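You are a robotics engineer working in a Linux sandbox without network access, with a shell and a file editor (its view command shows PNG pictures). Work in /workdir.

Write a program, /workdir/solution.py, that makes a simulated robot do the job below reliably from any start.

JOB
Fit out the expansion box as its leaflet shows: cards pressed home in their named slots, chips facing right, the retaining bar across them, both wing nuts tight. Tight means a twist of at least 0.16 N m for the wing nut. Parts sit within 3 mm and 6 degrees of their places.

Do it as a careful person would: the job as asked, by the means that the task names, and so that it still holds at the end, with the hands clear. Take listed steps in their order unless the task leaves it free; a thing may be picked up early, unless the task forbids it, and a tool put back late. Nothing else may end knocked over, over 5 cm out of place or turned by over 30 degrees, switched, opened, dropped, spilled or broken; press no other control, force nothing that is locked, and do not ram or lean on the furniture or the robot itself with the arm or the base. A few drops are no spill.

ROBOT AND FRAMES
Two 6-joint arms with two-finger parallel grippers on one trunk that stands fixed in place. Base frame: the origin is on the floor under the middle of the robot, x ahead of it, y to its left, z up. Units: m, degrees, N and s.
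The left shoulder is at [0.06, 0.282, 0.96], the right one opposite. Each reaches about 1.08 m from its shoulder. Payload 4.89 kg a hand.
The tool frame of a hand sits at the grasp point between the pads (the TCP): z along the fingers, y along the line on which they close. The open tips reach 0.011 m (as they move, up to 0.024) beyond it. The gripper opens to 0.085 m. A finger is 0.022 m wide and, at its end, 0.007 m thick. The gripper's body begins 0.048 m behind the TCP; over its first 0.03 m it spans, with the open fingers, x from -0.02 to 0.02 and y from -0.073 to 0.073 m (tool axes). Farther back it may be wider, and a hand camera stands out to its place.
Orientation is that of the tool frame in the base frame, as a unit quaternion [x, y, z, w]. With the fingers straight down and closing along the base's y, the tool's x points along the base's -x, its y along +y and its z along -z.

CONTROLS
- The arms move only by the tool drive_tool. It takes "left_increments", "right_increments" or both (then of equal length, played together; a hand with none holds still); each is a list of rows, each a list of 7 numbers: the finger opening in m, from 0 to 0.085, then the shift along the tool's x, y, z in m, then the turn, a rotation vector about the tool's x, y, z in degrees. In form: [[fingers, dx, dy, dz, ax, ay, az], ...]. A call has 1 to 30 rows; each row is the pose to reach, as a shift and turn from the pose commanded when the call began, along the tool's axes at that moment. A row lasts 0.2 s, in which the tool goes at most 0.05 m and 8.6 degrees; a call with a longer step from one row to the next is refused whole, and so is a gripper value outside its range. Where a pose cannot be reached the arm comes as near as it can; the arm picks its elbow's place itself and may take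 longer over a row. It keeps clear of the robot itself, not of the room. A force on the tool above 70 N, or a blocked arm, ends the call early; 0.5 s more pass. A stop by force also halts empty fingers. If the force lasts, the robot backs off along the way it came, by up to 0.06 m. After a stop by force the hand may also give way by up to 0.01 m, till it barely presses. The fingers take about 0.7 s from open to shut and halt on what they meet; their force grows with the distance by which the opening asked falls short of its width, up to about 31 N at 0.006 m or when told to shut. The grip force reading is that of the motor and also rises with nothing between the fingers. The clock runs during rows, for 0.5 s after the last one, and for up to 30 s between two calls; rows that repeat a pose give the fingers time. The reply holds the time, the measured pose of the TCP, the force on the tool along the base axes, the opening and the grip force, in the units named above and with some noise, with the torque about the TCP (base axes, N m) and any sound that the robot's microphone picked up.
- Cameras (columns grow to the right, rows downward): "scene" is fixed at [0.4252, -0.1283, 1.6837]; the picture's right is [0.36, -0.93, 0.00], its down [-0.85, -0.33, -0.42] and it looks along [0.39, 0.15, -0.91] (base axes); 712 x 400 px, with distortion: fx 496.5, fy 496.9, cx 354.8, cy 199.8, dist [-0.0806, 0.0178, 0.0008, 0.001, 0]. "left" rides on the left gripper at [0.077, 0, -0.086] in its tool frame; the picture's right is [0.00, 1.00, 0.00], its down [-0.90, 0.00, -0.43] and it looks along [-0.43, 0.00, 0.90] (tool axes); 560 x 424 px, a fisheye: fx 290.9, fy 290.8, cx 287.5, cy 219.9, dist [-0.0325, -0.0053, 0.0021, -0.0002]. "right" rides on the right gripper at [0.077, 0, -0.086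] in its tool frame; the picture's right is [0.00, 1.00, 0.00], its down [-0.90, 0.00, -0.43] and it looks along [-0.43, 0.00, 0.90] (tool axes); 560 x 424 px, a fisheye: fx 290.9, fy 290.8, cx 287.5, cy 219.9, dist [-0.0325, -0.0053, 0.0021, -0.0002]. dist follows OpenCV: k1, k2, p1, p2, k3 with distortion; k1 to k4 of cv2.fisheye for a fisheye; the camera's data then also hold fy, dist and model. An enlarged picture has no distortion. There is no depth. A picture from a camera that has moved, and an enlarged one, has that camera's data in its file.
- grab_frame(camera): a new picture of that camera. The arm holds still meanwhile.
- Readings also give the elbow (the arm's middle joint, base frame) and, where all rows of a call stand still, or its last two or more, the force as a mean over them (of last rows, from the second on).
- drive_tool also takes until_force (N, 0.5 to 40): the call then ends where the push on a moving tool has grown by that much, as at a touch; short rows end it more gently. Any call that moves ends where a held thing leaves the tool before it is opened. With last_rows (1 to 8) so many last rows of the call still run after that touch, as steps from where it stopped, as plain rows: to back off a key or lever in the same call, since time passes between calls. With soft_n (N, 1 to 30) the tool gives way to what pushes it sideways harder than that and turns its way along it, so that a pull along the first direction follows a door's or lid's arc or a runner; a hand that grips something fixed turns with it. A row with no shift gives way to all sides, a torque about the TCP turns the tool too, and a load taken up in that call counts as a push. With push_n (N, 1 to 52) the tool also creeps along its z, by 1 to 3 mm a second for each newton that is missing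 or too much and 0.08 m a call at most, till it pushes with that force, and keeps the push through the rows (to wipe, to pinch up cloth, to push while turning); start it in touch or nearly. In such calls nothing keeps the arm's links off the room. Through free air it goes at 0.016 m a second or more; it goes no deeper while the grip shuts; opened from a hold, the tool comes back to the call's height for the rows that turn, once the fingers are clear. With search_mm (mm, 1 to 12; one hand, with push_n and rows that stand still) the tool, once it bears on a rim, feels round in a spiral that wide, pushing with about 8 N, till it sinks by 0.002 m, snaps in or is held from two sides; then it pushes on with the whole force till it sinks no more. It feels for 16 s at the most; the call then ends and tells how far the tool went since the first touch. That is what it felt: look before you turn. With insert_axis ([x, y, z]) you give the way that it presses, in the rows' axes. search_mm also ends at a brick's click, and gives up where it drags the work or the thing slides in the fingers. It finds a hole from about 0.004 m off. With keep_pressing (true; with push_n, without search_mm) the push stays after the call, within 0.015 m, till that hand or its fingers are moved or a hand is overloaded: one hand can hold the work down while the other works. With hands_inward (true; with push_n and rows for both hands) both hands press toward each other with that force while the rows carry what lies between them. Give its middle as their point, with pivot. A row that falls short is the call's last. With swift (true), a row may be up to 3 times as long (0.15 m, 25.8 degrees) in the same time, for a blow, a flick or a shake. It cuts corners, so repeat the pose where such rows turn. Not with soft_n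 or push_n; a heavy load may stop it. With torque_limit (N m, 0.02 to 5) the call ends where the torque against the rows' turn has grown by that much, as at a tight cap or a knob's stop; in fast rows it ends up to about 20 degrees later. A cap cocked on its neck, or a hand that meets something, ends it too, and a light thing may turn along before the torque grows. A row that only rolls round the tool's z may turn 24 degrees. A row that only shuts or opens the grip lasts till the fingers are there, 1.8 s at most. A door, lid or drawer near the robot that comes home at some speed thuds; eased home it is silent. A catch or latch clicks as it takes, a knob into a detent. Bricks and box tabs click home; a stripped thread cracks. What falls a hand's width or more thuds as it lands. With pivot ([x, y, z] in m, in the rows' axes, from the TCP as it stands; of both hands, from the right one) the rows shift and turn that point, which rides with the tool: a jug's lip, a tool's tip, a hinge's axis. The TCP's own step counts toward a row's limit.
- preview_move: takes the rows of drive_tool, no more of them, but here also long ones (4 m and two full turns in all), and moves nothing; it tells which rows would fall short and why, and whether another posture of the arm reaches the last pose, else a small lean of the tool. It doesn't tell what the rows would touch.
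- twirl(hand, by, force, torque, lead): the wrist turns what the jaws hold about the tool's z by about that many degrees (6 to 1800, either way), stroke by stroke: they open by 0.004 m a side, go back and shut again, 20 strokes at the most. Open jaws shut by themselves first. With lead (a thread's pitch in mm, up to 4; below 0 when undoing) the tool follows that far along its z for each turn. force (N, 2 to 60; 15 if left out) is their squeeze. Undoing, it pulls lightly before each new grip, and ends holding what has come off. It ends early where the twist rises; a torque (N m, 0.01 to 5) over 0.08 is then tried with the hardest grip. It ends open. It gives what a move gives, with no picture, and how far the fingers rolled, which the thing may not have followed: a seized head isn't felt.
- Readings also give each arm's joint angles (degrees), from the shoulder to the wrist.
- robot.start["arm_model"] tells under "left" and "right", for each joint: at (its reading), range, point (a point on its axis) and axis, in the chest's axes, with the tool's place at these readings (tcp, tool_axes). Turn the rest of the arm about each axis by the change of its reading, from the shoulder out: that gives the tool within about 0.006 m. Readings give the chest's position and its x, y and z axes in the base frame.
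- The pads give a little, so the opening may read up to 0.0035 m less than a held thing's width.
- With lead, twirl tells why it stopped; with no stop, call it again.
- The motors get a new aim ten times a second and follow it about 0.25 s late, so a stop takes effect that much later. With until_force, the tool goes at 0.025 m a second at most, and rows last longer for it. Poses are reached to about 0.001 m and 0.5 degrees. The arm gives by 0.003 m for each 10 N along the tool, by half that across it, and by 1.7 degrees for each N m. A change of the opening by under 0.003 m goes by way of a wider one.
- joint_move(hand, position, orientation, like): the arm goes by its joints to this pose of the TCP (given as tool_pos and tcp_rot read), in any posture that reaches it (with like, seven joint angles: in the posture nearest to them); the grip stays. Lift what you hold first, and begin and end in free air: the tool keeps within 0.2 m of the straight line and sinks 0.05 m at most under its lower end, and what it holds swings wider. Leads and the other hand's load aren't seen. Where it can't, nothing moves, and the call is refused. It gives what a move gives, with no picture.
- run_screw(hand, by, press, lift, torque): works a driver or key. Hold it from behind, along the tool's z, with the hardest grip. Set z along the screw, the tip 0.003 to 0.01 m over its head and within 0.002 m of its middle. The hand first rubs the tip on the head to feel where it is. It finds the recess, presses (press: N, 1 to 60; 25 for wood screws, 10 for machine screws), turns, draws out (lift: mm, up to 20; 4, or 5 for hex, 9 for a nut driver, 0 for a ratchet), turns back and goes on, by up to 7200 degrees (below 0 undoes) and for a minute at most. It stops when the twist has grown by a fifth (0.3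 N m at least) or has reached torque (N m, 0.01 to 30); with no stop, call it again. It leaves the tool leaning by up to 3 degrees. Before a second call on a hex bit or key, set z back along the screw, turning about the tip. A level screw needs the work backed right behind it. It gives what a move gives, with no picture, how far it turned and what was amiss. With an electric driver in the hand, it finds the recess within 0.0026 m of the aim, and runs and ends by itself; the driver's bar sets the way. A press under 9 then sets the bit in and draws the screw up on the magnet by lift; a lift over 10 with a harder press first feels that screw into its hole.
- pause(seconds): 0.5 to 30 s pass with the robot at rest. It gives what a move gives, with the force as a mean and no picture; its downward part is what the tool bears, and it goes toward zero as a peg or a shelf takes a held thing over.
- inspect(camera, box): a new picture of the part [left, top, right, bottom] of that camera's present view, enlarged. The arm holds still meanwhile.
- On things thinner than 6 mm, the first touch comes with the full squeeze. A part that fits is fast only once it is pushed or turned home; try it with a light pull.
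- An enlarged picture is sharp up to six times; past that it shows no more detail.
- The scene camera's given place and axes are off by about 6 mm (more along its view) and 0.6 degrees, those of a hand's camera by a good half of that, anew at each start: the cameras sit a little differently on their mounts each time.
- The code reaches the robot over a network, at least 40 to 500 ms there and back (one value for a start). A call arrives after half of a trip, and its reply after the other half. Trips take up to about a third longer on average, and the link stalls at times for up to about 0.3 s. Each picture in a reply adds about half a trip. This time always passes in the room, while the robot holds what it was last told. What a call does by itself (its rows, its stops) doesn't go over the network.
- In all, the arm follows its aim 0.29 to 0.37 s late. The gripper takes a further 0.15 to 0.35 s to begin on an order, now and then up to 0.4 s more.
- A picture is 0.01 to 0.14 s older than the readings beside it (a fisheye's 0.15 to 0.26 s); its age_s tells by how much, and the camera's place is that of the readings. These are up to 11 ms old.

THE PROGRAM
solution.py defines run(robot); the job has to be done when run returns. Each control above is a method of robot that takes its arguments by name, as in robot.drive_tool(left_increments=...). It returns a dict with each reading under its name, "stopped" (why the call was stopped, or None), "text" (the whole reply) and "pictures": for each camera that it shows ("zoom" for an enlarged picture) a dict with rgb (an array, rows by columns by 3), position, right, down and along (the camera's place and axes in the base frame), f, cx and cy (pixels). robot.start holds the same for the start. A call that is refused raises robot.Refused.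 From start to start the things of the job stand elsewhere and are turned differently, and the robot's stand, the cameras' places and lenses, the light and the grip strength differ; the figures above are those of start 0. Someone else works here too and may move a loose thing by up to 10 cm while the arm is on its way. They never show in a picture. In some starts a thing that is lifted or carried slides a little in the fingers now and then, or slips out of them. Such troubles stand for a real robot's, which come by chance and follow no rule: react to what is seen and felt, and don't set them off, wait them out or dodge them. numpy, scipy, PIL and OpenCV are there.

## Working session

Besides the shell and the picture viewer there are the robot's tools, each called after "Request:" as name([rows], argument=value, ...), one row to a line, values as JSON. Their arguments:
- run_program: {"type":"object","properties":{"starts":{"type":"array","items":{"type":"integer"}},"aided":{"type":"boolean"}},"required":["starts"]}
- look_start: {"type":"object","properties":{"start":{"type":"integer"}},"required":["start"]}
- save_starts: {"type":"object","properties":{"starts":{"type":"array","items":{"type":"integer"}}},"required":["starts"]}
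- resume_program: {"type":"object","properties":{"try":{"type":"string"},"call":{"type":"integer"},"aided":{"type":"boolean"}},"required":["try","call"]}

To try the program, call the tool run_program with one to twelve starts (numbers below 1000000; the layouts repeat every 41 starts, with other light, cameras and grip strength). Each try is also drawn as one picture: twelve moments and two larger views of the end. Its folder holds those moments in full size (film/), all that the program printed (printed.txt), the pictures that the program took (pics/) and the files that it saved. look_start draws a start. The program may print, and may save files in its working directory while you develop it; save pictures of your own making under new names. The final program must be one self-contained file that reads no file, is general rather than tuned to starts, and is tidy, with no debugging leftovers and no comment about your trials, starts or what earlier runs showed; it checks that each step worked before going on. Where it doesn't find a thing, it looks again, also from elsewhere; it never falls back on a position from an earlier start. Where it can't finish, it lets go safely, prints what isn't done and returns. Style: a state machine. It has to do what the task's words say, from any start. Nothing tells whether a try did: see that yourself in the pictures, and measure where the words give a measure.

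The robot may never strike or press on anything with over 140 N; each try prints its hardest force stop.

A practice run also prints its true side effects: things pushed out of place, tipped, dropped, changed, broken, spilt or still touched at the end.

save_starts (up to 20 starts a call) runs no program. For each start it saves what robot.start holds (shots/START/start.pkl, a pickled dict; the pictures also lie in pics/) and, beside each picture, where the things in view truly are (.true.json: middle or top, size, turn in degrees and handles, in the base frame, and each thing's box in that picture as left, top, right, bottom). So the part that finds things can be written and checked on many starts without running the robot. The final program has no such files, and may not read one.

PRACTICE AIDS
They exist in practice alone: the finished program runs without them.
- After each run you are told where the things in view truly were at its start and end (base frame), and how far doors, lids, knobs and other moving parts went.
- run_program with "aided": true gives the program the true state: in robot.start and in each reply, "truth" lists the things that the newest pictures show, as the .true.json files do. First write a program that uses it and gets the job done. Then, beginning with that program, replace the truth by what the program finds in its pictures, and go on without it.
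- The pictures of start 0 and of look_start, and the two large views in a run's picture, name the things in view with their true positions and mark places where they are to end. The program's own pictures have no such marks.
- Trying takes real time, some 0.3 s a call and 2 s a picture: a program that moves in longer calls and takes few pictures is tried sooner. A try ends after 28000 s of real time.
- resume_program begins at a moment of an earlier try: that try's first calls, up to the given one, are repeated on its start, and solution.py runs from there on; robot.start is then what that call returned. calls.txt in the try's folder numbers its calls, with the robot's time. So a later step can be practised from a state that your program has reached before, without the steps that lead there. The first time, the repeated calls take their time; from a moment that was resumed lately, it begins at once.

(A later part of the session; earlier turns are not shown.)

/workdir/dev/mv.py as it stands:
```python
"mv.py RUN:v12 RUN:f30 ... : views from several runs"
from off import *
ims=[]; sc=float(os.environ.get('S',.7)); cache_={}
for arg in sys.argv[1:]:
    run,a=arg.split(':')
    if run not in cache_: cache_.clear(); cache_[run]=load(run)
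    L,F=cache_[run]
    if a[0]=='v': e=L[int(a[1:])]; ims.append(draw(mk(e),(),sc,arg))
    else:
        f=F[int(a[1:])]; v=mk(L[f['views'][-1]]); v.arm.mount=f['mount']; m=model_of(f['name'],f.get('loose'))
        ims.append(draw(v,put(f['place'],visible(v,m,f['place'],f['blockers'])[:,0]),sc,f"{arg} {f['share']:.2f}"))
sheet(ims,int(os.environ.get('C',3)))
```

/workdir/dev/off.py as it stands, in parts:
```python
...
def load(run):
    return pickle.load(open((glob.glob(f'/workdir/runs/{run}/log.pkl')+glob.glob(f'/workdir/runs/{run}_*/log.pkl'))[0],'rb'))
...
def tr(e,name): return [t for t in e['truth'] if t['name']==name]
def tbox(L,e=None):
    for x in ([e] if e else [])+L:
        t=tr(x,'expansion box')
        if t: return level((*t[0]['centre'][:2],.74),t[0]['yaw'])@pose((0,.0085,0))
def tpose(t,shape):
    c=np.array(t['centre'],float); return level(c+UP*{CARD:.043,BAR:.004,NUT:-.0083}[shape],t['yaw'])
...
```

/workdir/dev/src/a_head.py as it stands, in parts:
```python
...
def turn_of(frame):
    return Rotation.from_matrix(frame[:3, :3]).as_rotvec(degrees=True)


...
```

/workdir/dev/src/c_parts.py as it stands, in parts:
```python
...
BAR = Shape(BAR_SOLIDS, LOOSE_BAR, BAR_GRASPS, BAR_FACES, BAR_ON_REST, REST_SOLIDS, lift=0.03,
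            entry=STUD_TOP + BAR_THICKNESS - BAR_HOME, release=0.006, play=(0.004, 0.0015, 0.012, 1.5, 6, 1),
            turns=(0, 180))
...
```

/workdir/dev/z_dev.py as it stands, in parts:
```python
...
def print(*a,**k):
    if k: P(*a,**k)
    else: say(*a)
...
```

```bash
cd /workdir/dev; cat > t42.py <<'E'
from off import *
L,F=load('040_start53')
for k in range(104,145):
    f=F[k]; e=L[f['views'][-1]]
    if f['name']=='expansion box':
        t=tbox(L,e); d=inv(t)@f['place']
        print(k,f['tag'][-3:],e['hand'],'box %.2f'%f['share'],(d[:3,3]*1000).round(1),turn_of(d).round(2))
    else:
        t=tr(e,f['name'])
        if t: 
            d=inv(tbox(L,e))@f['place']; dt=inv(tbox(L,e))@tpose(t[0],BAR)
            print(k,f['tag'][-3:],e['hand'],f['name'],'%.2f'%f['share'],(d[:3,3]*1000).round(1),turn_of(d).round(2),'truth',(dt[:3,3]*1000).round(1),t[0]['tilt'])
E
python t42.py; S=1.2 C=2 python mv.py 040_start53:f110 040_start53:f120 040_start53:f111 040_start53:v106; cat src/e_vision.py
```

```text
104 ['carry', 'measure_held', 'measure'] right retaining bar 0.85 [  0.7  -0.8 153.1] [ 0.14  0.33 -0.14] truth [  0.4  -0.3 154. ] 0
105 ['carry', 'measure_held', 'side_views'] left box 0.86 [ 1.  -0.3  0.7] [-0.05 -0.07 -0.27]
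106 ['carry', 'measure_held', 'measure'] right retaining bar 0.84 [  0.    0.2 131.9] [ 0.2   0.25 -0.68] truth [ -0.7   0.5 132. ] 0
107 ['lower_bar', 'measure_held', 'side_views'] left box 0.86 [ 0.8 -0.3  0.8] [-0.04 -0.07 -0.27]
108 ['lower_bar', 'measure_held', 'measure'] right retaining bar 0.88 [ -0.3   0.1 114.4] [-0.25 -0.25 -0.18] truth [ -0.7   0.5 115. ] 1
109 ['check_seat', 'seen_in_box', 'measure_box'] right box 0.92 [ 0.  -0.3 -0.5] [ 0.    0.   -0.23]
110 ['check_seat', 'seen_in_box', 'measure'] right retaining bar 0.92 [ -0.8  -0.8 114.7] [ 0.14  0.46 -0.02] truth [ -0.7   0.5 113. ] 0
111 ['_run_code', 'pick', 'measure'] right retaining bar 0.85 [  3.   -0.  114.4] [ 0.14  0.05 -0.16] truth [ -0.7   0.5 113. ] 0
112 ['carry', 'carry', 'measure_box'] right box 0.81 [ 0.1 -0.2 -0.5] [ 0.    0.   -0.26]
113 ['carry', 'measure_held', 'side_views'] left box 0.87 [ 0.4 -0.5  0.7] [-0.04 -0.08 -0.27]
114 ['carry', 'measure_held', 'measure'] right retaining bar 0.81 [ -3.6  -0.9 148.5] [ 0.67  0.22 -0.19] truth [ -3.5  -1.  149. ] 0
115 ['carry', 'measure_held', 'side_views'] left box 0.86 [ 0.5 -0.4  0.6] [-0.05 -0.07 -0.26]
116 ['carry', 'measure_held', 'measure'] right retaining bar 0.83 [  0.1  -0.2 131.6] [-0.2   0.15 -0.21] truth [ -0.5  -0.5 132. ] 1
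117 ['lower_bar', 'measure_held', 'side_views'] left box 0.86 [ 0.3 -0.5  0.7] [-0.04 -0.07 -0.26]
118 ['lower_bar', 'measure_held', 'measure'] right retaining bar 0.87 [  0.6   0.1 112.2] [-0.28 -0.11 -0.46] truth [  0.4  -0.3 113. ] 1
119 ['check_seat', 'seen_in_box', 'measure_box'] right box 0.92 [-0.  -0.5 -0.6] [ 0.    0.   -0.26]
120 ['check_seat', 'seen_in_box', 'measure'] right retaining bar 0.93 [ -0.4  -1.3 115. ] [-0.    0.45 -0.26] truth [  0.4  -0.3 113. ] 0
121 ['_run_code', 'pick', 'measure'] right retaining bar 0.75 [  2.1  -0.4 114.8] [ 0.    0.27 -0.38] truth [  0.4  -0.3 113. ] 0
122 ['carry', 'carry', 'measure_box'] right box 0.92 [-0.  -0.2 -0.5] [ 0.    0.   -0.29]
123 ['carry', 'measure_held', 'side_views'] left box 0.86 [ 0.3 -0.6  0.7] [-0.04 -0.08 -0.27]
124 ['carry', 'measure_held', 'measure'] right retaining bar 0.84 [ -2.8  -0.1 152.3] [ 0.01 -0.39 -0.11] truth [ -2.7   0.1 153. ] 1
125 ['carry', 'measure_held', 'side_views'] left box 0.86 [ 0.5 -0.4  0.5] [-0.05 -0.07 -0.27]
126 ['carry', 'measure_held', 'measure'] right retaining bar 0.84 [  0.1   1.  131.1] [ 0.22 -0.02 -0.14] truth [  0.1   1.7 131. ] 0
127 ['lower_bar', 'measure_held', 'side_views'] left box 0.86 [ 0.3 -0.6  0.7] [-0.06 -0.07 -0.27]
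128 ['lower_bar', 'measure_held', 'measure'] right retaining bar 0.87 [ -0.    0.6 113.3] [ 0.04 -0.1  -0.24] truth [ -0.7   0.5 114. ] 0
129 ['check_seat', 'seen_in_box', 'measure_box'] right box 0.92 [ 0.  -0.5 -0.5] [ 0.    0.   -0.26]
130 ['check_seat', 'seen_in_box', 'measure'] right retaining bar 0.89 [ -0.9  -0.9 115.2] [-0.    0.57  0.  ] truth [ -0.7   0.5 113. ] 0
131 ['_run_code', 'pick', 'measure'] right retaining bar 0.81 [ -0.2   0.5 115.1] [-0.    0.5  -0.21] truth [ -0.7   0.5 113. ] 0
132 ['carry', 'carry', 'measure_box'] right box 0.81 [ 0.  -0.5 -0.4] [ 0.    0.   -0.27]
133 ['carry', 'measure_held', 'side_views'] left box 0.86 [ 0.3 -0.6  0.7] [-0.04 -0.08 -0.27]
134 ['carry', 'measure_held', 'measure'] right retaining bar 0.80 [ -1.1  -1.7 150.1] [ 0.83 -0.32  0.14] truth [ -1.3  -1.6 151. ] 1
135 ['carry', 'measure_held', 'side_views'] left box 0.86 [ 0.5 -0.5  0.6] [-0.05 -0.07 -0.27]
136 ['carry', 'measure_held', 'measure'] right retaining bar 0.84 [ -0.   -1.3 131.2] [ 0.51  0.14 -0.37] truth [ -0.4  -1.4 132. ] 0
137 ['lower_bar', 'measure_held', 'side_views'] left box 0.86 [ 0.3 -0.6  0.7] [-0.04 -0.08 -0.27]
138 ['lower_bar', 'measure_held', 'measure'] right retaining bar 0.89 [ -0.2  -1.3 115. ] [-0.28  0.95 -0.15] truth [ -0.4  -1.4 116. ] 1
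139 ['check_seat', 'seen_in_box', 'measure_box'] right box 0.92 [-0.1 -0.3 -0.5] [ 0.    0.   -0.23]
140 ['check_seat', 'seen_in_box', 'measure'] right retaining bar 0.94 [ -1.   -2.2 114.6] [ 0.19  0.4  -0.01] truth [ -0.4  -1.4 113. ] 0
141 ['_run_code', 'pick', 'measure'] right retaining bar 0.80 [ -0.   -1.5 114.7] [ 0.18  0.47 -0.18] truth [ -0.4  -1.4 113. ] 0
142 ['carry', 'carry', 'measure_box'] right box 0.81 [ 0.2 -0.3 -0.5] [ 0.    0.   -0.28]
143 ['carry', 'measure_held', 'side_views'] left box 0.86 [ 0.4 -0.5  0.7] [-0.05 -0.08 -0.27]
144 ['carry', 'measure_held', 'measure'] right retaining bar 0.84 [  0.1  -0.4 151. ] [-0.13 -0.44 -0.34] truth [ -0.5  -0.5 152. ] 1


# ------------------------------------------------------------------------------------- pictures

def fisheye_radius(lens, angle):
    return angle * (1 + sum(k * angle ** (2 * i + 2) for i, k in enumerate(lens["dist"])))


def project(lens, points):
    """Pixel places of points given in a camera's frame."""
    if lens.get("model") == "fisheye":
        radius = np.maximum(np.hypot(points[..., :1], points[..., 1:2]), 1e-9)
        flat = points[..., :2] * fisheye_radius(lens, np.arctan2(radius, points[..., 2:])) / radius
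    else:
        flat = points[..., :2] / np.maximum(points[..., 2:], 1e-6)
    return flat * np.float32([lens["f"], lens.get("fy", lens["f"])]) + np.float32([lens["cx"], lens["cy"]]) - 0.5


def likeness(tints, colour, palest=0.7):
    """From 0 to 1: how well tints match a colour, which may be somewhat paler or deeper."""
    colour = np.float32(colour)
    depth = np.clip((tints * colour).sum(-1) / (colour * colour).sum(-1), palest, 1.4)
    return np.exp(-((tints - depth[..., None] * colour) ** 2).sum(-1) / 0.05 ** 2)


class View:
    """A picture from a hand's camera, with the pose of that hand."""

    def __init__(self, arm, picture, cast=1):
        self.arm, self.lens = arm, picture
        self.image = cv2.GaussianBlur(picture["rgb"].astype(np.float32) * arm.balance * cast, (0, 0), 0.7)
        self.size = np.array(self.image.shape[1::-1])
        axes = np.array([picture["right"], picture["down"], picture["along"]]).T
        self.tool = pose(arm.tool[:3, 3])
        self.tool[:3, :3] = Rotation.from_matrix(axes @ CAMERA_MOUNT[:3, :3].T).as_matrix()
        self.hands = [(owner.tool, hand_solids(owner.width)) for owner in (arm, arm.partner)]

    @property
    def camera(self):
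        return self.tool @ self.arm.mount

    @property
    def eye(self):
        return self.camera[:3, 3]

    @cached_property
    def tints(self):
        return (self.image + 3) / (self.image + 3).sum(2, keepdims=True) - np.float32(1 / 3)

    @cached_property
    def faintest(self):
        """The least rise in level from pixel to pixel that stands out of the grain."""
        return max(1.2, 2.2 * np.median(norm(np.diff(self.image, axis=0), axis=2)))

    @cached_property
    def edge_gaps(self):
        """For each of eight directions, how far every pixel is from an edge that runs that way."""
        smooth = cv2.GaussianBlur(self.image, (0, 0), 0.8)
        dx, dy = (cv2.Sobel(smooth, cv2.CV_32F, *order) for order in ((1, 0), (0, 1)))
        edges = cv2.Canny(dx.astype(np.int16), dy.astype(np.int16), 5 * self.faintest, 9 * self.faintest,
                          L2gradient=True) > 0
        runs = np.arctan2((2 * dx * dy).sum(2), (dx * dx - dy * dy).sum(2)) * 4 / np.pi + 4
        return np.stack([cv2.distanceTransform(np.uint8(~(edges & ((runs - k + 0.9) % 8 < 1.8))), cv2.DIST_L2, 3)
                         for k in range(8)])

    def pixels(self, points):
        return project(self.lens, put(inv(self.camera), points))

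    def rays(self, pixels):
        """Directions in which pixels look."""
        lens = self.lens
        flat = (pixels + 0.5 - (lens["cx"], lens["cy"])) / (lens["f"], lens.get("fy", lens["f"]))
        radius = np.maximum(norm(flat, axis=1, keepdims=True), 1e-9)
        angle = np.arctan(radius)
        if lens.get("model") == "fisheye":
            angles = np.linspace(0, 1.5, 200)
            angle = np.interp(radius, fisheye_radius(lens, angles), angles)
        return np.c_[flat / radius * np.sin(angle), np.cos(angle)] @ self.camera[:3, :3].T

    def at_height(self, pixels, height):
        rays = self.rays(pixels)
        return self.eye + rays * (height - self.eye[2]) / np.minimum(rays[:, 2:], -1e-3)

    def colours(self, pixels):
        """The picture at an array of pixel places with two leading axes."""
        return cv2.remap(self.image, pixels.astype(np.float32), None, cv2.INTER_LINEAR,
                         borderMode=cv2.BORDER_REPLICATE)

    def index(self, pixels):
        """Rows and columns of the nearest pixels."""
        return tuple(np.clip(pixels[..., k] + 0.5, 0, self.size[k] - 1).astype(np.int32) for k in (1, 0))

    def inside(self, pixels):
        return ((pixels > 3) & (pixels < self.size - 4)).all(-1)

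    def shows(self, points, blockers=()):
        seen = self.inside(self.pixels(points))
        for frame, solids in [*self.hands, *blockers]:
            local = inv(frame)
            seen &= ~hidden(put(local, self.eye), put(local, points), solids)
        return seen

    def match(self, points, colours, blockers):
        """For those of the points that are in sight, how well they show their colours."""
        return likeness(self.tints[self.index(self.pixels(points))], colours, 0.5)[self.shows(points, blockers)]


# --------------------------------------------------------------------------------- fitting models

def misfit(view, edges, spots, places, tolerance):
    """For each of many poses, from 0 to 1: how far the picture is from showing the edges and colours."""
    local = (inv(view.camera) @ places).astype(np.float32)
    turns, shifts = local[:, :3, :3].transpose(0, 2, 1), local[:, None, :3, 3]
    costs = []
    if len(edges):
        edges = edges[::len(edges) // 110 + 1].astype(np.float32)
        points = edges[:, 0] @ turns + shifts
        pixels = project(view.lens, points)
        run = project(view.lens, points + 0.001 * edges[:, 1] @ turns) - pixels
        ways = np.round(np.arctan2(run[..., 1], run[..., 0]) * 8 / np.pi).astype(np.int32) % 8
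        eyes = -(turns @ local[:, :3, 3:])[..., 0]
        facing = np.maximum(*(eyes @ edges[:, k].T - (edges[:, 0] * edges[:, k]).sum(1) for k in (2, 3))) > 0
        limit = np.maximum(tolerance * view.lens["f"] / norm(shifts, axis=2), 2)
        gaps = np.minimum(view.edge_gaps[(ways, *view.index(pixels))] / limit, 1)
        costs.append((np.where(view.inside(pixels), gaps, 0.7) * facing).sum(1) / np.maximum(facing.sum(1), 1))
    if len(spots):
        pixels = project(view.lens, spots[:, 0].astype(np.float32) @ turns + shifts)
        match = likeness(view.tints[view.index(pixels)], spots[:, 1], 0.5)
        costs.append(1 - (match * view.inside(pixels)).mean(1))
    return np.mean(costs, axis=0) if costs else np.ones(len(places))


def scatter(places, spread, count, generator):
    """So many poses near the given ones. A spread is three shifts and three turns, in the pose's frame."""
    offsets = generator.uniform(-1, 1, (count, 6)) * spread
    steps = np.tile(np.eye(4), (count, 1, 1))
    steps[:, :3, :3] = Rotation.from_rotvec(offsets[:, 3:], degrees=True).as_matrix()
    steps[:, :3, 3] = offsets[:, :3]
    return places[np.arange(count) % len(places)] @ steps


def sliding(place, shift, turn):
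    """The spread of a thing that may have slid and turned on what it lies on."""
    upward = place[2, :3] ** 2
    return (*(0.0005 + shift * (1 - upward)), *(0.4 + turn * upward))


def narrow_down(sights, places, spread, tolerance, rounds=3):
    """Keeps the poses that fit best and tries new ones ever closer to them. A sight is a view with
    the edges and spots to look for in it. Returns the poses, best first, and their misfits."""
    generator = np.random.default_rng(0)
    for step in range(rounds + 1):
        costs = np.mean([misfit(*sight, places, tolerance) for sight in sights], axis=0)
        best = np.argsort(costs)[:30]
        if step == rounds:
            return places[best], costs[best]
        places = np.concatenate([places[best], scatter(places[best], spread, 1200, generator)])
        spread, tolerance = np.multiply(spread, 0.5), max(0.6 * tolerance, 0.001)


def visible(view, model, place, blockers):
    """The model's edge samples that a view should show."""
    edges = model.edges
    sight = put(inv(place), view.eye) - edges[:, 0]
    sight /= norm(sight, axis=1, keepdims=True)
    facing = (edges[:, 2:] * sight[:, None]).sum(2).max(1) > 0.02
    across = np.abs((edges[:, 1] * sight).sum(1)) < 0.997
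    return edges[facing & across & view.shows(put(place, edges[:, 0]), [(place, model.solids), *blockers])]


def find_edges(view, edges, place, reach):
    """Looks across each edge sample for the edge in the picture. Returns a function that gives, for
    any pose, how far the samples that found one are from it, in metres."""
    points = put(place, edges[:, 0])
    pixels = view.pixels(points)
    run = view.pixels(put(place, edges[:, 0] + 1e-4 * edges[:, 1])) - pixels
    run /= norm(run, axis=1, keepdims=True)
    across = run[:, ::-1] * (1, -1)
    scale = np.median(norm(points - view.eye, axis=1)) / view.lens["f"]
    reach = max(reach / scale, 1.5)
    steps = np.arange(-int(2 * reach) - 4, int(2 * reach) + 5) / 2
    lines = pixels[:, None] + steps[:, None] * across[:, None]
    profiles = np.mean([view.colours(lines + k * run[:, None]) for k in (-2, -1, 0, 1, 2)], axis=0)
    rise = norm(profiles[:, 4:] - profiles[:, :-4], axis=2) / 2
    before, here, after, steps = rise[:, :-2], rise[:, 1:-1], rise[:, 2:], steps[3:-3]
    peaks = (here >= before) & (here > after) & (here > view.faintest)
    choice = (peaks * np.sqrt(here) * np.exp(-(steps / reach) ** 2)).argmax(1)
    rows = np.flatnonzero(peaks.any(1))
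    before, here, after = (a[rows, choice[rows]] for a in (before, here, after))
    offsets = steps[choice[rows]] + 0.25 * (before - after) / (before - 2 * here + after)
    found = (pixels[rows] * across[rows]).sum(1) + offsets
    return lambda at: ((view.pixels(put(at, edges[rows, 0])) * across[rows]).sum(1) - found) * scale


def adjust(errors, start, spread, width):
    """Least squares for offsets that are expected within a spread; errors over the width count little."""
    spread = np.asarray(spread, float)
    shares = np.divide(start, spread, out=np.zeros(len(spread)), where=spread > 0)
    for _ in range(4):
        now = errors(shares * spread)
        slopes = np.array([errors((shares + 1e-3 * unit) * spread) - now for unit in np.eye(len(spread))]) / 1e-3
        weighted = slopes / (1 + (now / width) ** 2) * 8 / max(len(now), 1) / 0.0002 ** 2
        shares -= np.linalg.solve(weighted @ slopes.T + np.eye(len(spread)), weighted @ now + shares)
    return shares * spread


def locate(views, model, guess, spread, blockers=()):
    """The pose near a guess in which a model fits the views, and how far they bear it out, from 0 to 1."""
    def sights(place):
        found = [(view, visible(view, model, place, blockers),
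                  model.spots[view.shows(put(place, model.spots[:, 0]), blockers)]) for view in views]
        return [sight for sight in found if len(sight[1]) > 10]

    def moved(offsets):
        return guess @ pose(offsets[:3], offsets[3:])

    def searched(start, scope, tolerance):
        places = scatter(start[None], scope, 2500, np.random.default_rng(0))
        return narrow_down(sights(start), places, np.multiply(scope, 0.25), tolerance)[0][0] if sights(start) else start

    def refined(start):
        offsets = np.r_[(inv(guess) @ start)[:3, 3], turn_of(inv(guess) @ start)]
        for reach in (0.0014, 0.0009, 0.0007):
            seen = sights(moved(offsets))
            if not seen:
                return guess, 0.0
            gauges = [find_edges(view, edges, moved(offsets), reach) for view, edges, _ in seen]
            offsets = adjust(lambda o: np.concatenate([gauge(moved(o)) for gauge in gauges]), offsets, spread, reach / 3)
        place = moved(offsets)
        borne_out = sum((np.abs(gauge(place)) < 0.0005).sum() for gauge in gauges) / sum(len(sight[1]) for sight in seen)
        spots = put(place, model.spots[:, 0])
        match = np.concatenate([view.match(spots, model.spots[:, 1], blockers) for view in views])
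        return place, borne_out * (min(match.mean() / 0.4, 1) if len(match) else 1)

    fits = [refined(guess), refined(searched(guess, spread, max(max(spread[:3]) / 3, 0.0015)))]
    if fits[1][1] < 0.95 and max(spread[:3]) > 0.004:
        fits.append(refined(searched(fits[1][0], np.minimum(spread, (0.004, 0.004, 0.004, 2, 2, 2)), 0.001)))
    return max(fits, key=lambda fit: fit[1])


def bar_ends(views, model, place, blockers):
    """How far the views bear out a bar's ends and holes; its long edges alone fit along any straight line."""
    shares = []
    for side in (1, -1):
        end = replace(model, edges=model.edges[(np.abs(model.edges[:, 1, 0]) < 0.99) & (side * model.edges[:, 0, 0] > 0)])
        seen = [(view, visible(view, end, place, blockers)) for view in views]
        misses = [find_edges(view, edges, place, 0.0007)(place) for view, edges in seen if len(edges)]
        shares.append((sum((np.abs(miss) < 0.0005).sum() for miss in misses) + 0.5)
                      / (sum(len(edges) for _, edges in seen) + 2))
    return np.mean(shares)


def calibrate_camera(views, guess, blockers):
    """Finds how a hand's camera really sits, from views of the box. Returns the box's pose."""
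    arm = views[0].arm
    fits = [(view, *locate([view], BOX, guess, (0.012, 0.012, 0.012, 1, 1, 3), blockers)) for view in views]
    fits = [(view, place) for view, place, share in fits if share > BOX.trust]
    if len(fits) < 4:
        raise Trouble(f"the {arm.name} camera does not see the box well enough")

    def errors(offsets):
        arm.mount = CAMERA_MOUNT @ pose(offsets[6:9], offsets[9:])
        return np.concatenate([gauge(guess @ level(offsets[:3], offsets[5])) for gauge in gauges])

    offsets, spread = np.zeros(12), (0.05, 0.05, 0.05, 0, 0, 10, 0.02, 0.02, 0.02, 3, 3, 3)
    for width in (0.01, 0.0004, 0.0002):
        gauges = [find_edges(view, visible(view, BOX, place, blockers), place, 0.0008) for view, place in fits]
        offsets = adjust(errors, offsets, spread, width)
        left, box = np.median(np.abs(errors(offsets))), guess @ level(offsets[:3], offsets[5])
        fits = [(view, box) for view, _ in fits]
    if left > 0.0004:
        raise Trouble(f"the views of the {arm.name} camera do not agree")
    return box
```

View /workdir/view/a.png

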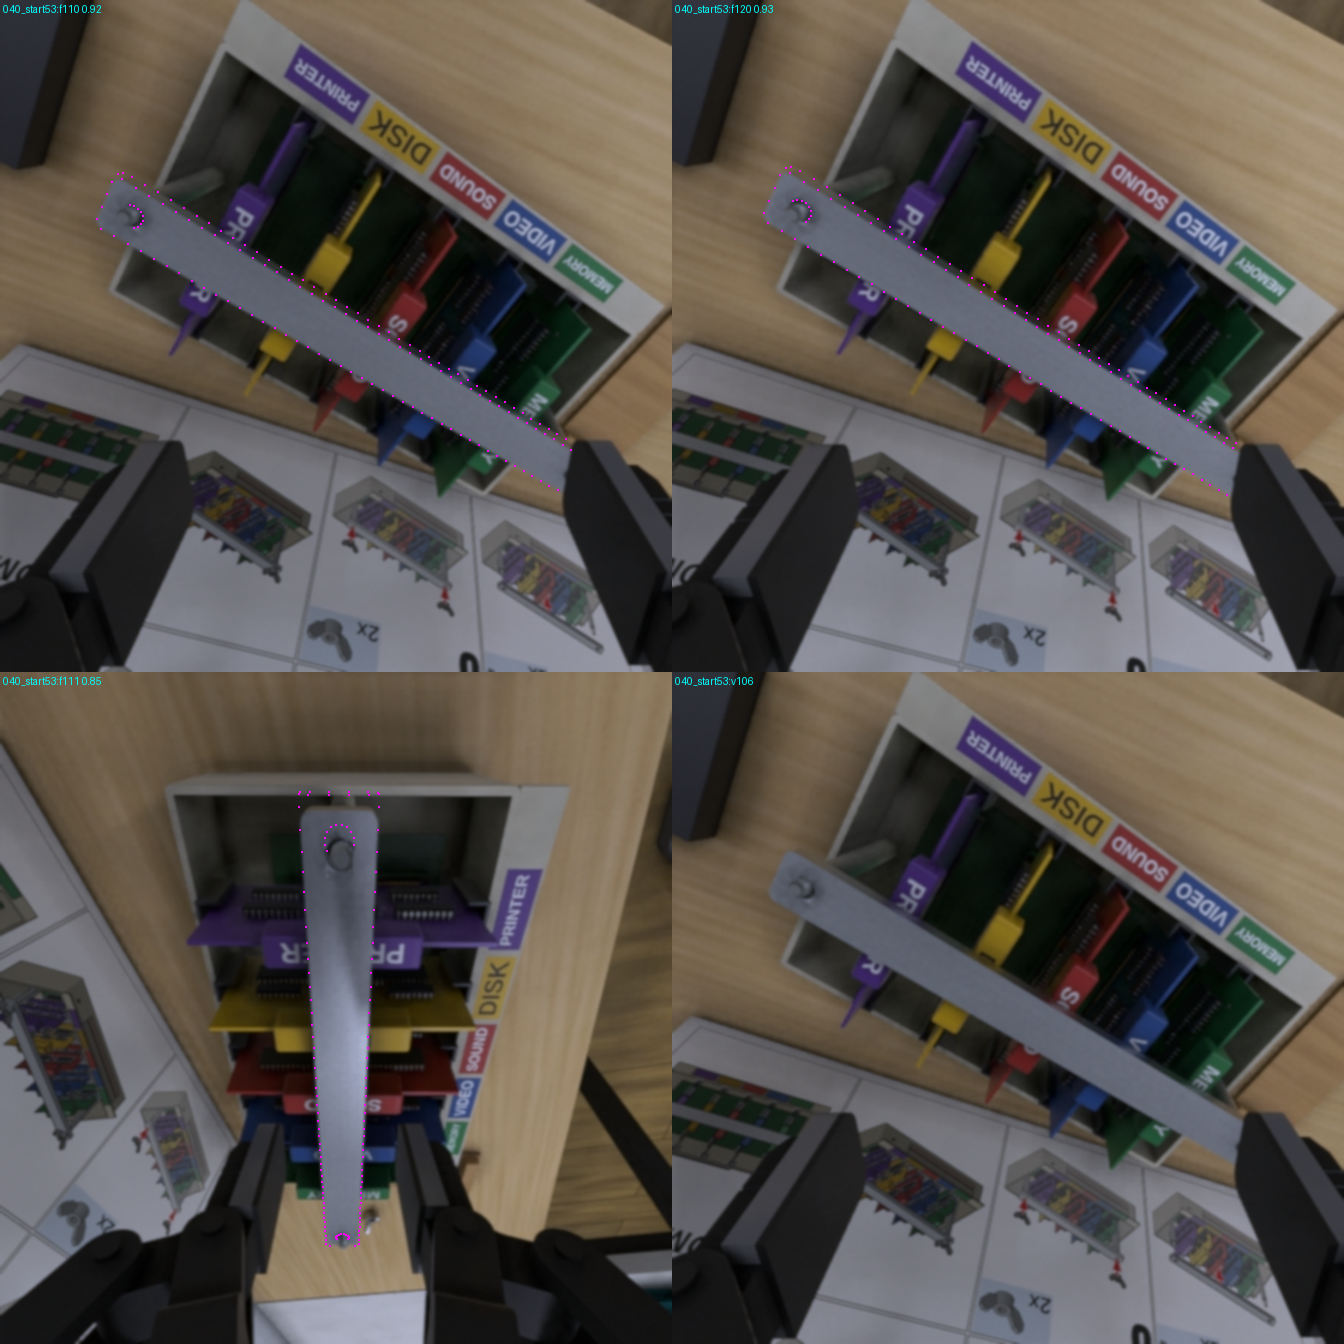

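```bash
cd /workdir/runs; for r in 040_start50 040_start56; do echo == $r; grep -v measure_offered $r/dev.txt | grep -B3 -A8 "take False" | cut -c1-190; done; ls 040_start50; 
```

```text
== 040_start50
847s c519 the left wing nut is tight at 0.24 N m
850s c521 the left wing nut is in place
850s c521 grasp right wing nut left firm w33 at [-0.0 -6.6  6.6] lean 35 cost 0.00 world lean 35 2s
876s c535 take False width 45.9/33.0 [-0.1  0.2  0.0]
876s c535 TROUBLE pick the right wing nut was not gripped
895s c550 LOOSE fit87 v99-101 wing nut share 0.67 at [974.2 165.8 740.4] err [-1.7 -2.7  4.5] yaw -62.1 tilt 94.2/0 13s
917s c556 LOOSE fit96 v99-103 wing nut share 0.64 at [970.3 165.1 752.5] err [-3.1 -2.1  7.3] yaw -66.7 tilt 90.8/0 14s
944s c565 LOOSE fit105 v104-106 wing nut share 0.39 at [1006.7   47.4  744.3] err [  42.9 -111.6    0.5] yaw -67.7 tilt 179.9/0 9s
963s c571 LOOSE fit114 v104-108 wing nut share 0.44 at [1014.9   56.4  748.3] err [  44.3 -109.1   15.7] yaw -68.6 tilt 148.8/0 15s
990s c580 LOOSE fit123 v109-111 wing nut share 0.00 at [941.8 243.9 748.0] err [-69.7  62.9 -33.2] yaw -3.4 tilt 78.6/0 8s
1006s c586 grasp right wing nut left firm w33 at [-0.0 -6.6  6.6] lean 35 cost 0.00 world lean 35 1s
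1283s c744 the right wing nut is tight at 0.28 N m
== 040_start56
509s c328 fit60 v79 carry/measure_held/side_views left expansion box share 0.75 moved [-5.9 -5.4 -8.4] [ 0.4 -0.1 -0.2] err [-8.6 -0.9 -8.5] yaw -0.2 tilt 0.4/0
519s c336 fit62 v81 lower_bar/measure_held/side_views left expansion box share 0.77 moved [-6.2 -5.1 -8.4] [ 0.4 -0.0 -0.2] err [-8.6 -0.4 -8.5] yaw -0.2 tilt 0.4/0
529s c343 the retaining bar is in place
547s c352 take False width 46.4/33.0 [-0.2 -0.1  0.2]
547s c352 TROUBLE pick the left wing nut was not gripped
565s c367 LOOSE fit75 v87-89 wing nut share 0.95 at [ 656.4 -270.0  740.5] err [-0.4 -0.4  0.7] yaw -0.5 tilt 1.0/0 19s
793s c492 the left wing nut is tight at 0.25 N m
796s c494 the left wing nut is in place
1027s c624 the right wing nut is tight at 0.26 N m
1030s c626 the right wing nut is in place
1030s c626 finish None right
calls.txt
dev.txt
film
film.png
log.pkl
pics
printed.txt
solution.py
```

```bash
cd /workdir/runs; sed -n '527,537p' 040_start50/calls.txt | cut -c1-420; echo; sed -n '344,354p' 040_start56/calls.txt | cut -c1-420
```

```text
527 861.5 s drive_tool
528 862.7 s pause
529 864.0 s drive_tool
530 865.2 s pause
531 866.5 s drive_tool
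532 869.3 s drive_tool
533 871.7 s drive_tool
534 873.4 s drive_tool
535 875.6 s drive_tool
536 876.8 s pause
537 878.0 s pause

344 534.6 s drive_tool
345 535.8 s pause
346 536.0 s inspect
347 537.6 s drive_tool
348 538.8 s pause
349 541.6 s drive_tool
350 543.2 s drive_tool
351 544.8 s drive_tool
352 547.0 s drive_tool
353 548.2 s pause
354 549.3 s pause
```

```bash
cd /workdir/dev; cat > t43.py <<'E'
from off import *
for run,a,b in (('040_start56',83,92),('040_start50',96,116)):
    L,F=load(run)
    for n in range(a,b):
        e=L[n]; print(n,e['clock'],e['tag'][-3:],e['hand'],[(np.round(t['centre'],3).tolist(),t['yaw'],t['tilt']) for t in tr(e,'wing nut')])
E
python t43.py; S=0.8 C=3 python mv.py 040_start50:v97 040_start50:v98 040_start50:v99 040_start50:f87 040_start50:v101 040_start50:v103;  cat src/f_loose.py
```

```text
83 [528.9, 342] ['seen_in_box', 'measure_box', 'view'] right [([0.703, -0.282, 0.748], -88.0, 0), ([0.812, -0.325, 0.748], 119.0, 0)]
84 [528.9, 343] ['seen_in_box', 'measure', 'view'] right [([0.703, -0.282, 0.748], -88.0, 0), ([0.812, -0.325, 0.748], 119.0, 0)]
85 [535.8, 346] ['pick', 'measure', 'view'] right [([0.703, -0.282, 0.748], -88.0, 0), ([0.812, -0.325, 0.748], 119.0, 0)]
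86 [553.8, 358] ['search', 'search', 'view'] right [([0.655, -0.269, 0.748], -94.0, 0), ([0.812, -0.325, 0.748], 119.0, 0)]
87 [557.8, 361] ['search', 'examine_fallen', 'view'] right [([0.655, -0.269, 0.748], -94.0, 0), ([0.812, -0.325, 0.748], 119.0, 0)]
88 [561.3, 364] ['search', 'examine_fallen', 'view'] right [([0.655, -0.269, 0.748], -94.0, 0), ([0.812, -0.325, 0.748], 119.0, 0)]
89 [565.4, 367] ['search', 'examine_fallen', 'view'] right [([0.655, -0.269, 0.748], -94.0, 0), ([0.812, -0.325, 0.748], 119.0, 0)]
90 [579.9, 370] ['pick', 'measure', 'view'] right [([0.655, -0.269, 0.748], -94.0, 0), ([0.812, -0.325, 0.748], 119.0, 0)]
91 [597.3, 381] ['carry', 'measure_box', 'view'] right [([0.405, -0.42, 0.889], -41.0, 2), ([0.812, -0.325, 0.748], 119.0, 0)]
96 [661.4, 420] ['run_nut_down', 'measure', 'view'] left [([0.756, 0.002, 0.867], 159.0, 0), ([0.942, 0.244, 0.748], -115.0, 0)]
97 [857.2, 524] ['pick', 'measure', 'view'] left [([0.756, 0.002, 0.861], -153.0, 0), ([0.942, 0.244, 0.748], -115.0, 0)]
98 [883.1, 541] ['search', 'search', 'view'] left [([0.756, 0.002, 0.861], -153.0, 0), ([0.972, 0.168, 0.748], -115.0, 0)]
99 [887.6, 544] ['search', 'examine_fallen', 'view'] left [([0.756, 0.002, 0.861], -153.0, 0), ([0.972, 0.168, 0.748], -115.0, 0)]
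100 [891.2, 547] ['search', 'examine_fallen', 'view'] left [([0.756, 0.002, 0.861], -153.0, 0), ([0.972, 0.168, 0.748], -115.0, 0)]
101 [895.2, 550] ['search', 'examine_fallen', 'view'] left [([0.756, 0.002, 0.861], -153.0, 0), ([0.972, 0.168, 0.748], -115.0, 0)]
102 [911.8, 553] ['search', 'examine_fallen', 'view'] left [([0.756, 0.002, 0.861], -153.0, 0), ([0.972, 0.168, 0.748], -115.0, 0)]
103 [917.1, 556] ['search', 'examine_fallen', 'view'] left [([0.756, 0.002, 0.861], -153.0, 0), ([0.972, 0.168, 0.748], -115.0, 0)]
104 [936.9, 559] ['search', 'examine_fallen', 'view'] left [([0.756, 0.002, 0.861], -153.0, 0), ([0.972, 0.168, 0.748], -115.0, 0)]
105 [940.5, 562] ['search', 'examine_fallen', 'view'] left [([0.756, 0.002, 0.861], -153.0, 0), ([0.972, 0.168, 0.748], -115.0, 0)]
106 [944.5, 565] ['search', 'examine_fallen', 'view'] left [([0.756, 0.002, 0.861], -153.0, 0), ([0.972, 0.168, 0.748], -115.0, 0)]
107 [958.7, 568] ['search', 'examine_fallen', 'view'] left [([0.756, 0.002, 0.861], -153.0, 0), ([0.972, 0.168, 0.748], -115.0, 0)]
108 [963.1, 571] ['search', 'examine_fallen', 'view'] left [([0.756, 0.002, 0.861], -153.0, 0), ([0.972, 0.168, 0.748], -115.0, 0)]
109 [983.0, 574] ['search', 'examine_fallen', 'view'] left [([0.756, 0.002, 0.861], -153.0, 0), ([0.972, 0.168, 0.748], -115.0, 0)]
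110 [986.4, 577] ['search', 'examine_fallen', 'view'] left [([0.756, 0.002, 0.861], -153.0, 0), ([0.972, 0.168, 0.748], -115.0, 0)]
111 [990.3, 580] ['search', 'examine_fallen', 'view'] left [([0.756, 0.002, 0.861], -153.0, 0), ([0.972, 0.168, 0.748], -115.0, 0)]
112 [1002.5, 583] ['search', 'examine_nut', 'view'] left [([0.756, 0.002, 0.861], -153.0, 0), ([0.972, 0.168, 0.748], -115.0, 0)]
113 [1006.5, 586] ['search', 'examine_nut', 'view'] left [([0.756, 0.002, 0.861], -153.0, 0), ([0.972, 0.168, 0.748], -115.0, 0)]
114 [1012.3, 589] ['pick', 'measure', 'view'] left [([0.756, 0.002, 0.861], -153.0, 0), ([0.972, 0.168, 0.748], -115.0, 0)]
115 [1034.0, 603] ['carry', 'measure_box', 'view'] left [([0.756, 0.002, 0.861], -153.0, 0), ([0.786, -0.203, 0.896], -82.0, 0)]


# ------------------------------------------------------------------------- finding what has fallen

# Ways to lie on the table in which steel shows little of itself: model, roll, and how far to search round a rough fit.
FAINT_RESTS = {BAR: [(LOOSE_BAR, 0, 0.015, 2), (BAR_ON_EDGE, 90, 0.015, 2)], NUT: [(LOOSE_NUT, 180, 0.006, 90)]}


class Clue:
    """What a view says about where a part of some colour may be, given the things that are known.
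    Of those, look-alikes may show that colour themselves."""

    def __init__(self, view, colour, things, lookalikes):
        self.view = view
        rows, columns = np.mgrid[2:view.size[1]:4, 2:view.size[0]:4]
        rays = view.rays(np.c_[columns.ravel(), rows.ravel()])
        self.depth, lookalike = (
            cv2.resize(np.min([entry(put(inv(frame), view.eye), rays @ frame[:3, :3], solids)
                               for frame, solids in group], axis=0).reshape(rows.shape),
                       tuple(view.size), interpolation=cv2.INTER_NEAREST)
            for group in ([*view.hands, *things, *lookalikes], lookalikes))
        if colour == STEEL:
            sure = np.zeros(self.depth.shape, bool)
            likely = (likeness(view.tints, STEEL, 0.6) > 0.45) & (view.image.mean(2) > 0.55 * np.median(view.image))
        else:
            hue = np.divide(colour, norm(colour))
            strength = view.tints @ hue * (view.tints @ hue > 0.79 * norm(view.tints, axis=2))
            sure, likely = (cv2.morphologyEx(np.uint8(cv2.medianBlur(np.float32(strength), 5) > least), cv2.MORPH_CLOSE, np.ones((15, 15))) > 0
                            for least in (1.0 * norm(colour), max(0.4 * norm(colour), 1.75 * hue @ WOOD)))
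        self.support = np.float32(np.where(sure | likely & (lookalike > self.depth), 1, np.where(likely, 0.1, -0.6)))

    def blobs(self, area):
        """Where the colour shows on at least a tenth of an area: points on what is behind, the nearest in size first."""
        mask = cv2.morphologyEx(np.uint8((self.support == 1) & (self.depth > 0.17) & (self.depth < 0.8)),
                                cv2.MORPH_OPEN, np.ones((3, 3)))
        count, labels = cv2.connectedComponents(cv2.dilate(mask, np.ones((15, 15))))
        found = []
        for label in range(1, count):
            rows, columns = np.nonzero((labels == label) & (mask > 0))
            depth = np.percentile(self.depth[rows, columns], 20)
            share = len(rows) * (depth / self.view.lens["f"]) ** 2 / area
            if 0.1 < share < 3:
                ray = self.view.rays(np.array([[columns.mean(), rows.mean()]]))[0]
                found.append((abs(np.log(share / 0.7)), self.view.eye + depth * ray))
        return [point for _, point in sorted(found, key=RANK)]

    def backing(self, points):
        """Up to 1 where points (in the camera's frame) show the colour, 0 where hidden, else below 0."""
        pixels = project(self.view.lens, points)
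        index = self.view.index(pixels)
        return self.support[index] * (self.view.inside(pixels) & (norm(points, axis=-1) < self.depth[index] + 0.003))

    def cover(self, grains, places):
        """For each of many poses, the solid angle that it accounts for, less that which speaks against it."""
        local = (inv(self.view.camera) @ places).astype(np.float32)
        points = np.float32(grains[:, 0]) @ local[:, :3, :3].transpose(0, 2, 1) + local[:, None, :3, 3]
        middles = points.mean(1, keepdims=True)
        sights = np.abs(middles @ local[:, :3, :3])[:, 0] / norm(middles, axis=2) ** 3
        return (self.backing(points) * (sights @ grains[:, 1].T)).sum(1)


def hunt_loose(clues, shape, point, reach):
    """Poses near a point, turned any way, that account for what the clues show; the best first."""
    generator = np.random.default_rng(0)
    size, back = shape.radius, pose(-shape.middle)
    points = point + generator.uniform(-reach, reach, (60000, 3))
    points = points[np.argsort(-sum(clue.backing(put(inv(clue.view.camera), points)) for clue in clues))[:1500]]
    places = np.tile(np.eye(4), (24000, 1, 1))
    places[:, :3, :3] = Rotation.random(len(places), random_state=0).as_matrix()
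    places[:, :3, 3] = np.resize(points, (len(places), 3))

    def worth(places, tolerance=None):
        total = sum(clue.cover(shape.grains, places @ back) * norm(point - clue.view.eye) ** 2 for clue in clues) / shape.area
        return total - sum(misfit(clue.view, shape.loose.edges, (), places @ back, tolerance) for clue in clues if tolerance)

    def apart(places, worths, count):
        marks, kept = 0.7 * size * places[:, :3, :3] + places[:, :3, 3:], []
        for k in np.argsort(-worths)[:2000]:
            if len(kept) < count and (np.abs(marks[kept] - marks[k]).max((1, 2)) > 0.12 * size).all():
                kept.append(k)
        return places[kept]

    places = apart(places, worth(places), 300)
    for step, (count, brood) in enumerate(((200, 16), (100, 20), (50, 30), (12, 40), (30, 40), (20, 50), (10, 70), (5, 90))):
        if step == 4:
            places = np.concatenate([places @ pose(turn=(roll, 0, 0)) @ level((0, 0, 0), yaw)
                                     for roll in (0, 90, 180, 270) for yaw in (0, 180)])
        turn = (20, 14, 9, 6, 8, 5, 3, 1.5)[step]
        spread = (*np.radians(turn) * np.maximum(shape.half, min(size, 0.04)), turn, turn, turn)
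        young = np.concatenate([places, scatter(places, spread, brood * len(places), generator)])
        worths = worth(young, 0.003 if step >= 4 else None).reshape(-1, len(places))
        places = apart(young[worths.argmax(0) * len(places) + np.arange(len(places))], worths.max(0), count)
    return places @ back


def locate_loose(clues, shape, point, blockers, table):
    """The best fit of a part that lies anyhow near a point: how far the views bear it out, and its pose."""
    views = [clue.view for clue in clues]

    def rated(guess, model=shape.loose, spread=(*np.maximum(shape.half / 12, 0.003), *[0.2 / shape.radius + 1] * 3)):
        place, share = locate(views, model, guess, spread, blockers)
        cover = np.mean([clue.cover(shape.grains, place[None])[0] * norm(point - clue.view.eye) ** 2 for clue in clues])
        if cover < 0.06 * shape.area or put(place, shape.points)[:, 2].min() < table - 0.004:
            return 0.0, place
        if shape is CARD:
            share += 0.03 * np.clip(chip_side(views, place, blockers), -2, 2)
        if shape is BAR:
            share *= min(bar_ends(views, model, place, blockers) / 0.44, 1)
        return share + shape.loose.trust - model.trust, place

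    options = [rated(guess) for guess in hunt_loose(clues, shape, point, shape.radius + 0.02)]
    best = max(options, key=RANK)[1]
    options += [rated(best @ level((0, 0, 0), yaw)) for yaw in (0, 180)]
    for model, roll, shift, turn in FAINT_RESTS.get(shape, ()):
        guess = level((0, 0, 0), heading(best[:3, 0])) @ pose(turn=(roll, 0, 0)) @ pose(-shape.middle)
        guess = shifted(guess, (*put(best, shape.middle)[:2], table - put(guess, shape.loose.edges[:, 0])[:, 2].min()))
        options.append(rated(guess, model, sliding(guess, shift, turn)))
    share, place = max(options, key=RANK)
    if shape is BAR and tilt(place) > 100:
        place = place @ pose((0, 0, -BAR_THICKNESS), (180, 0, 0))
    return share, place
```

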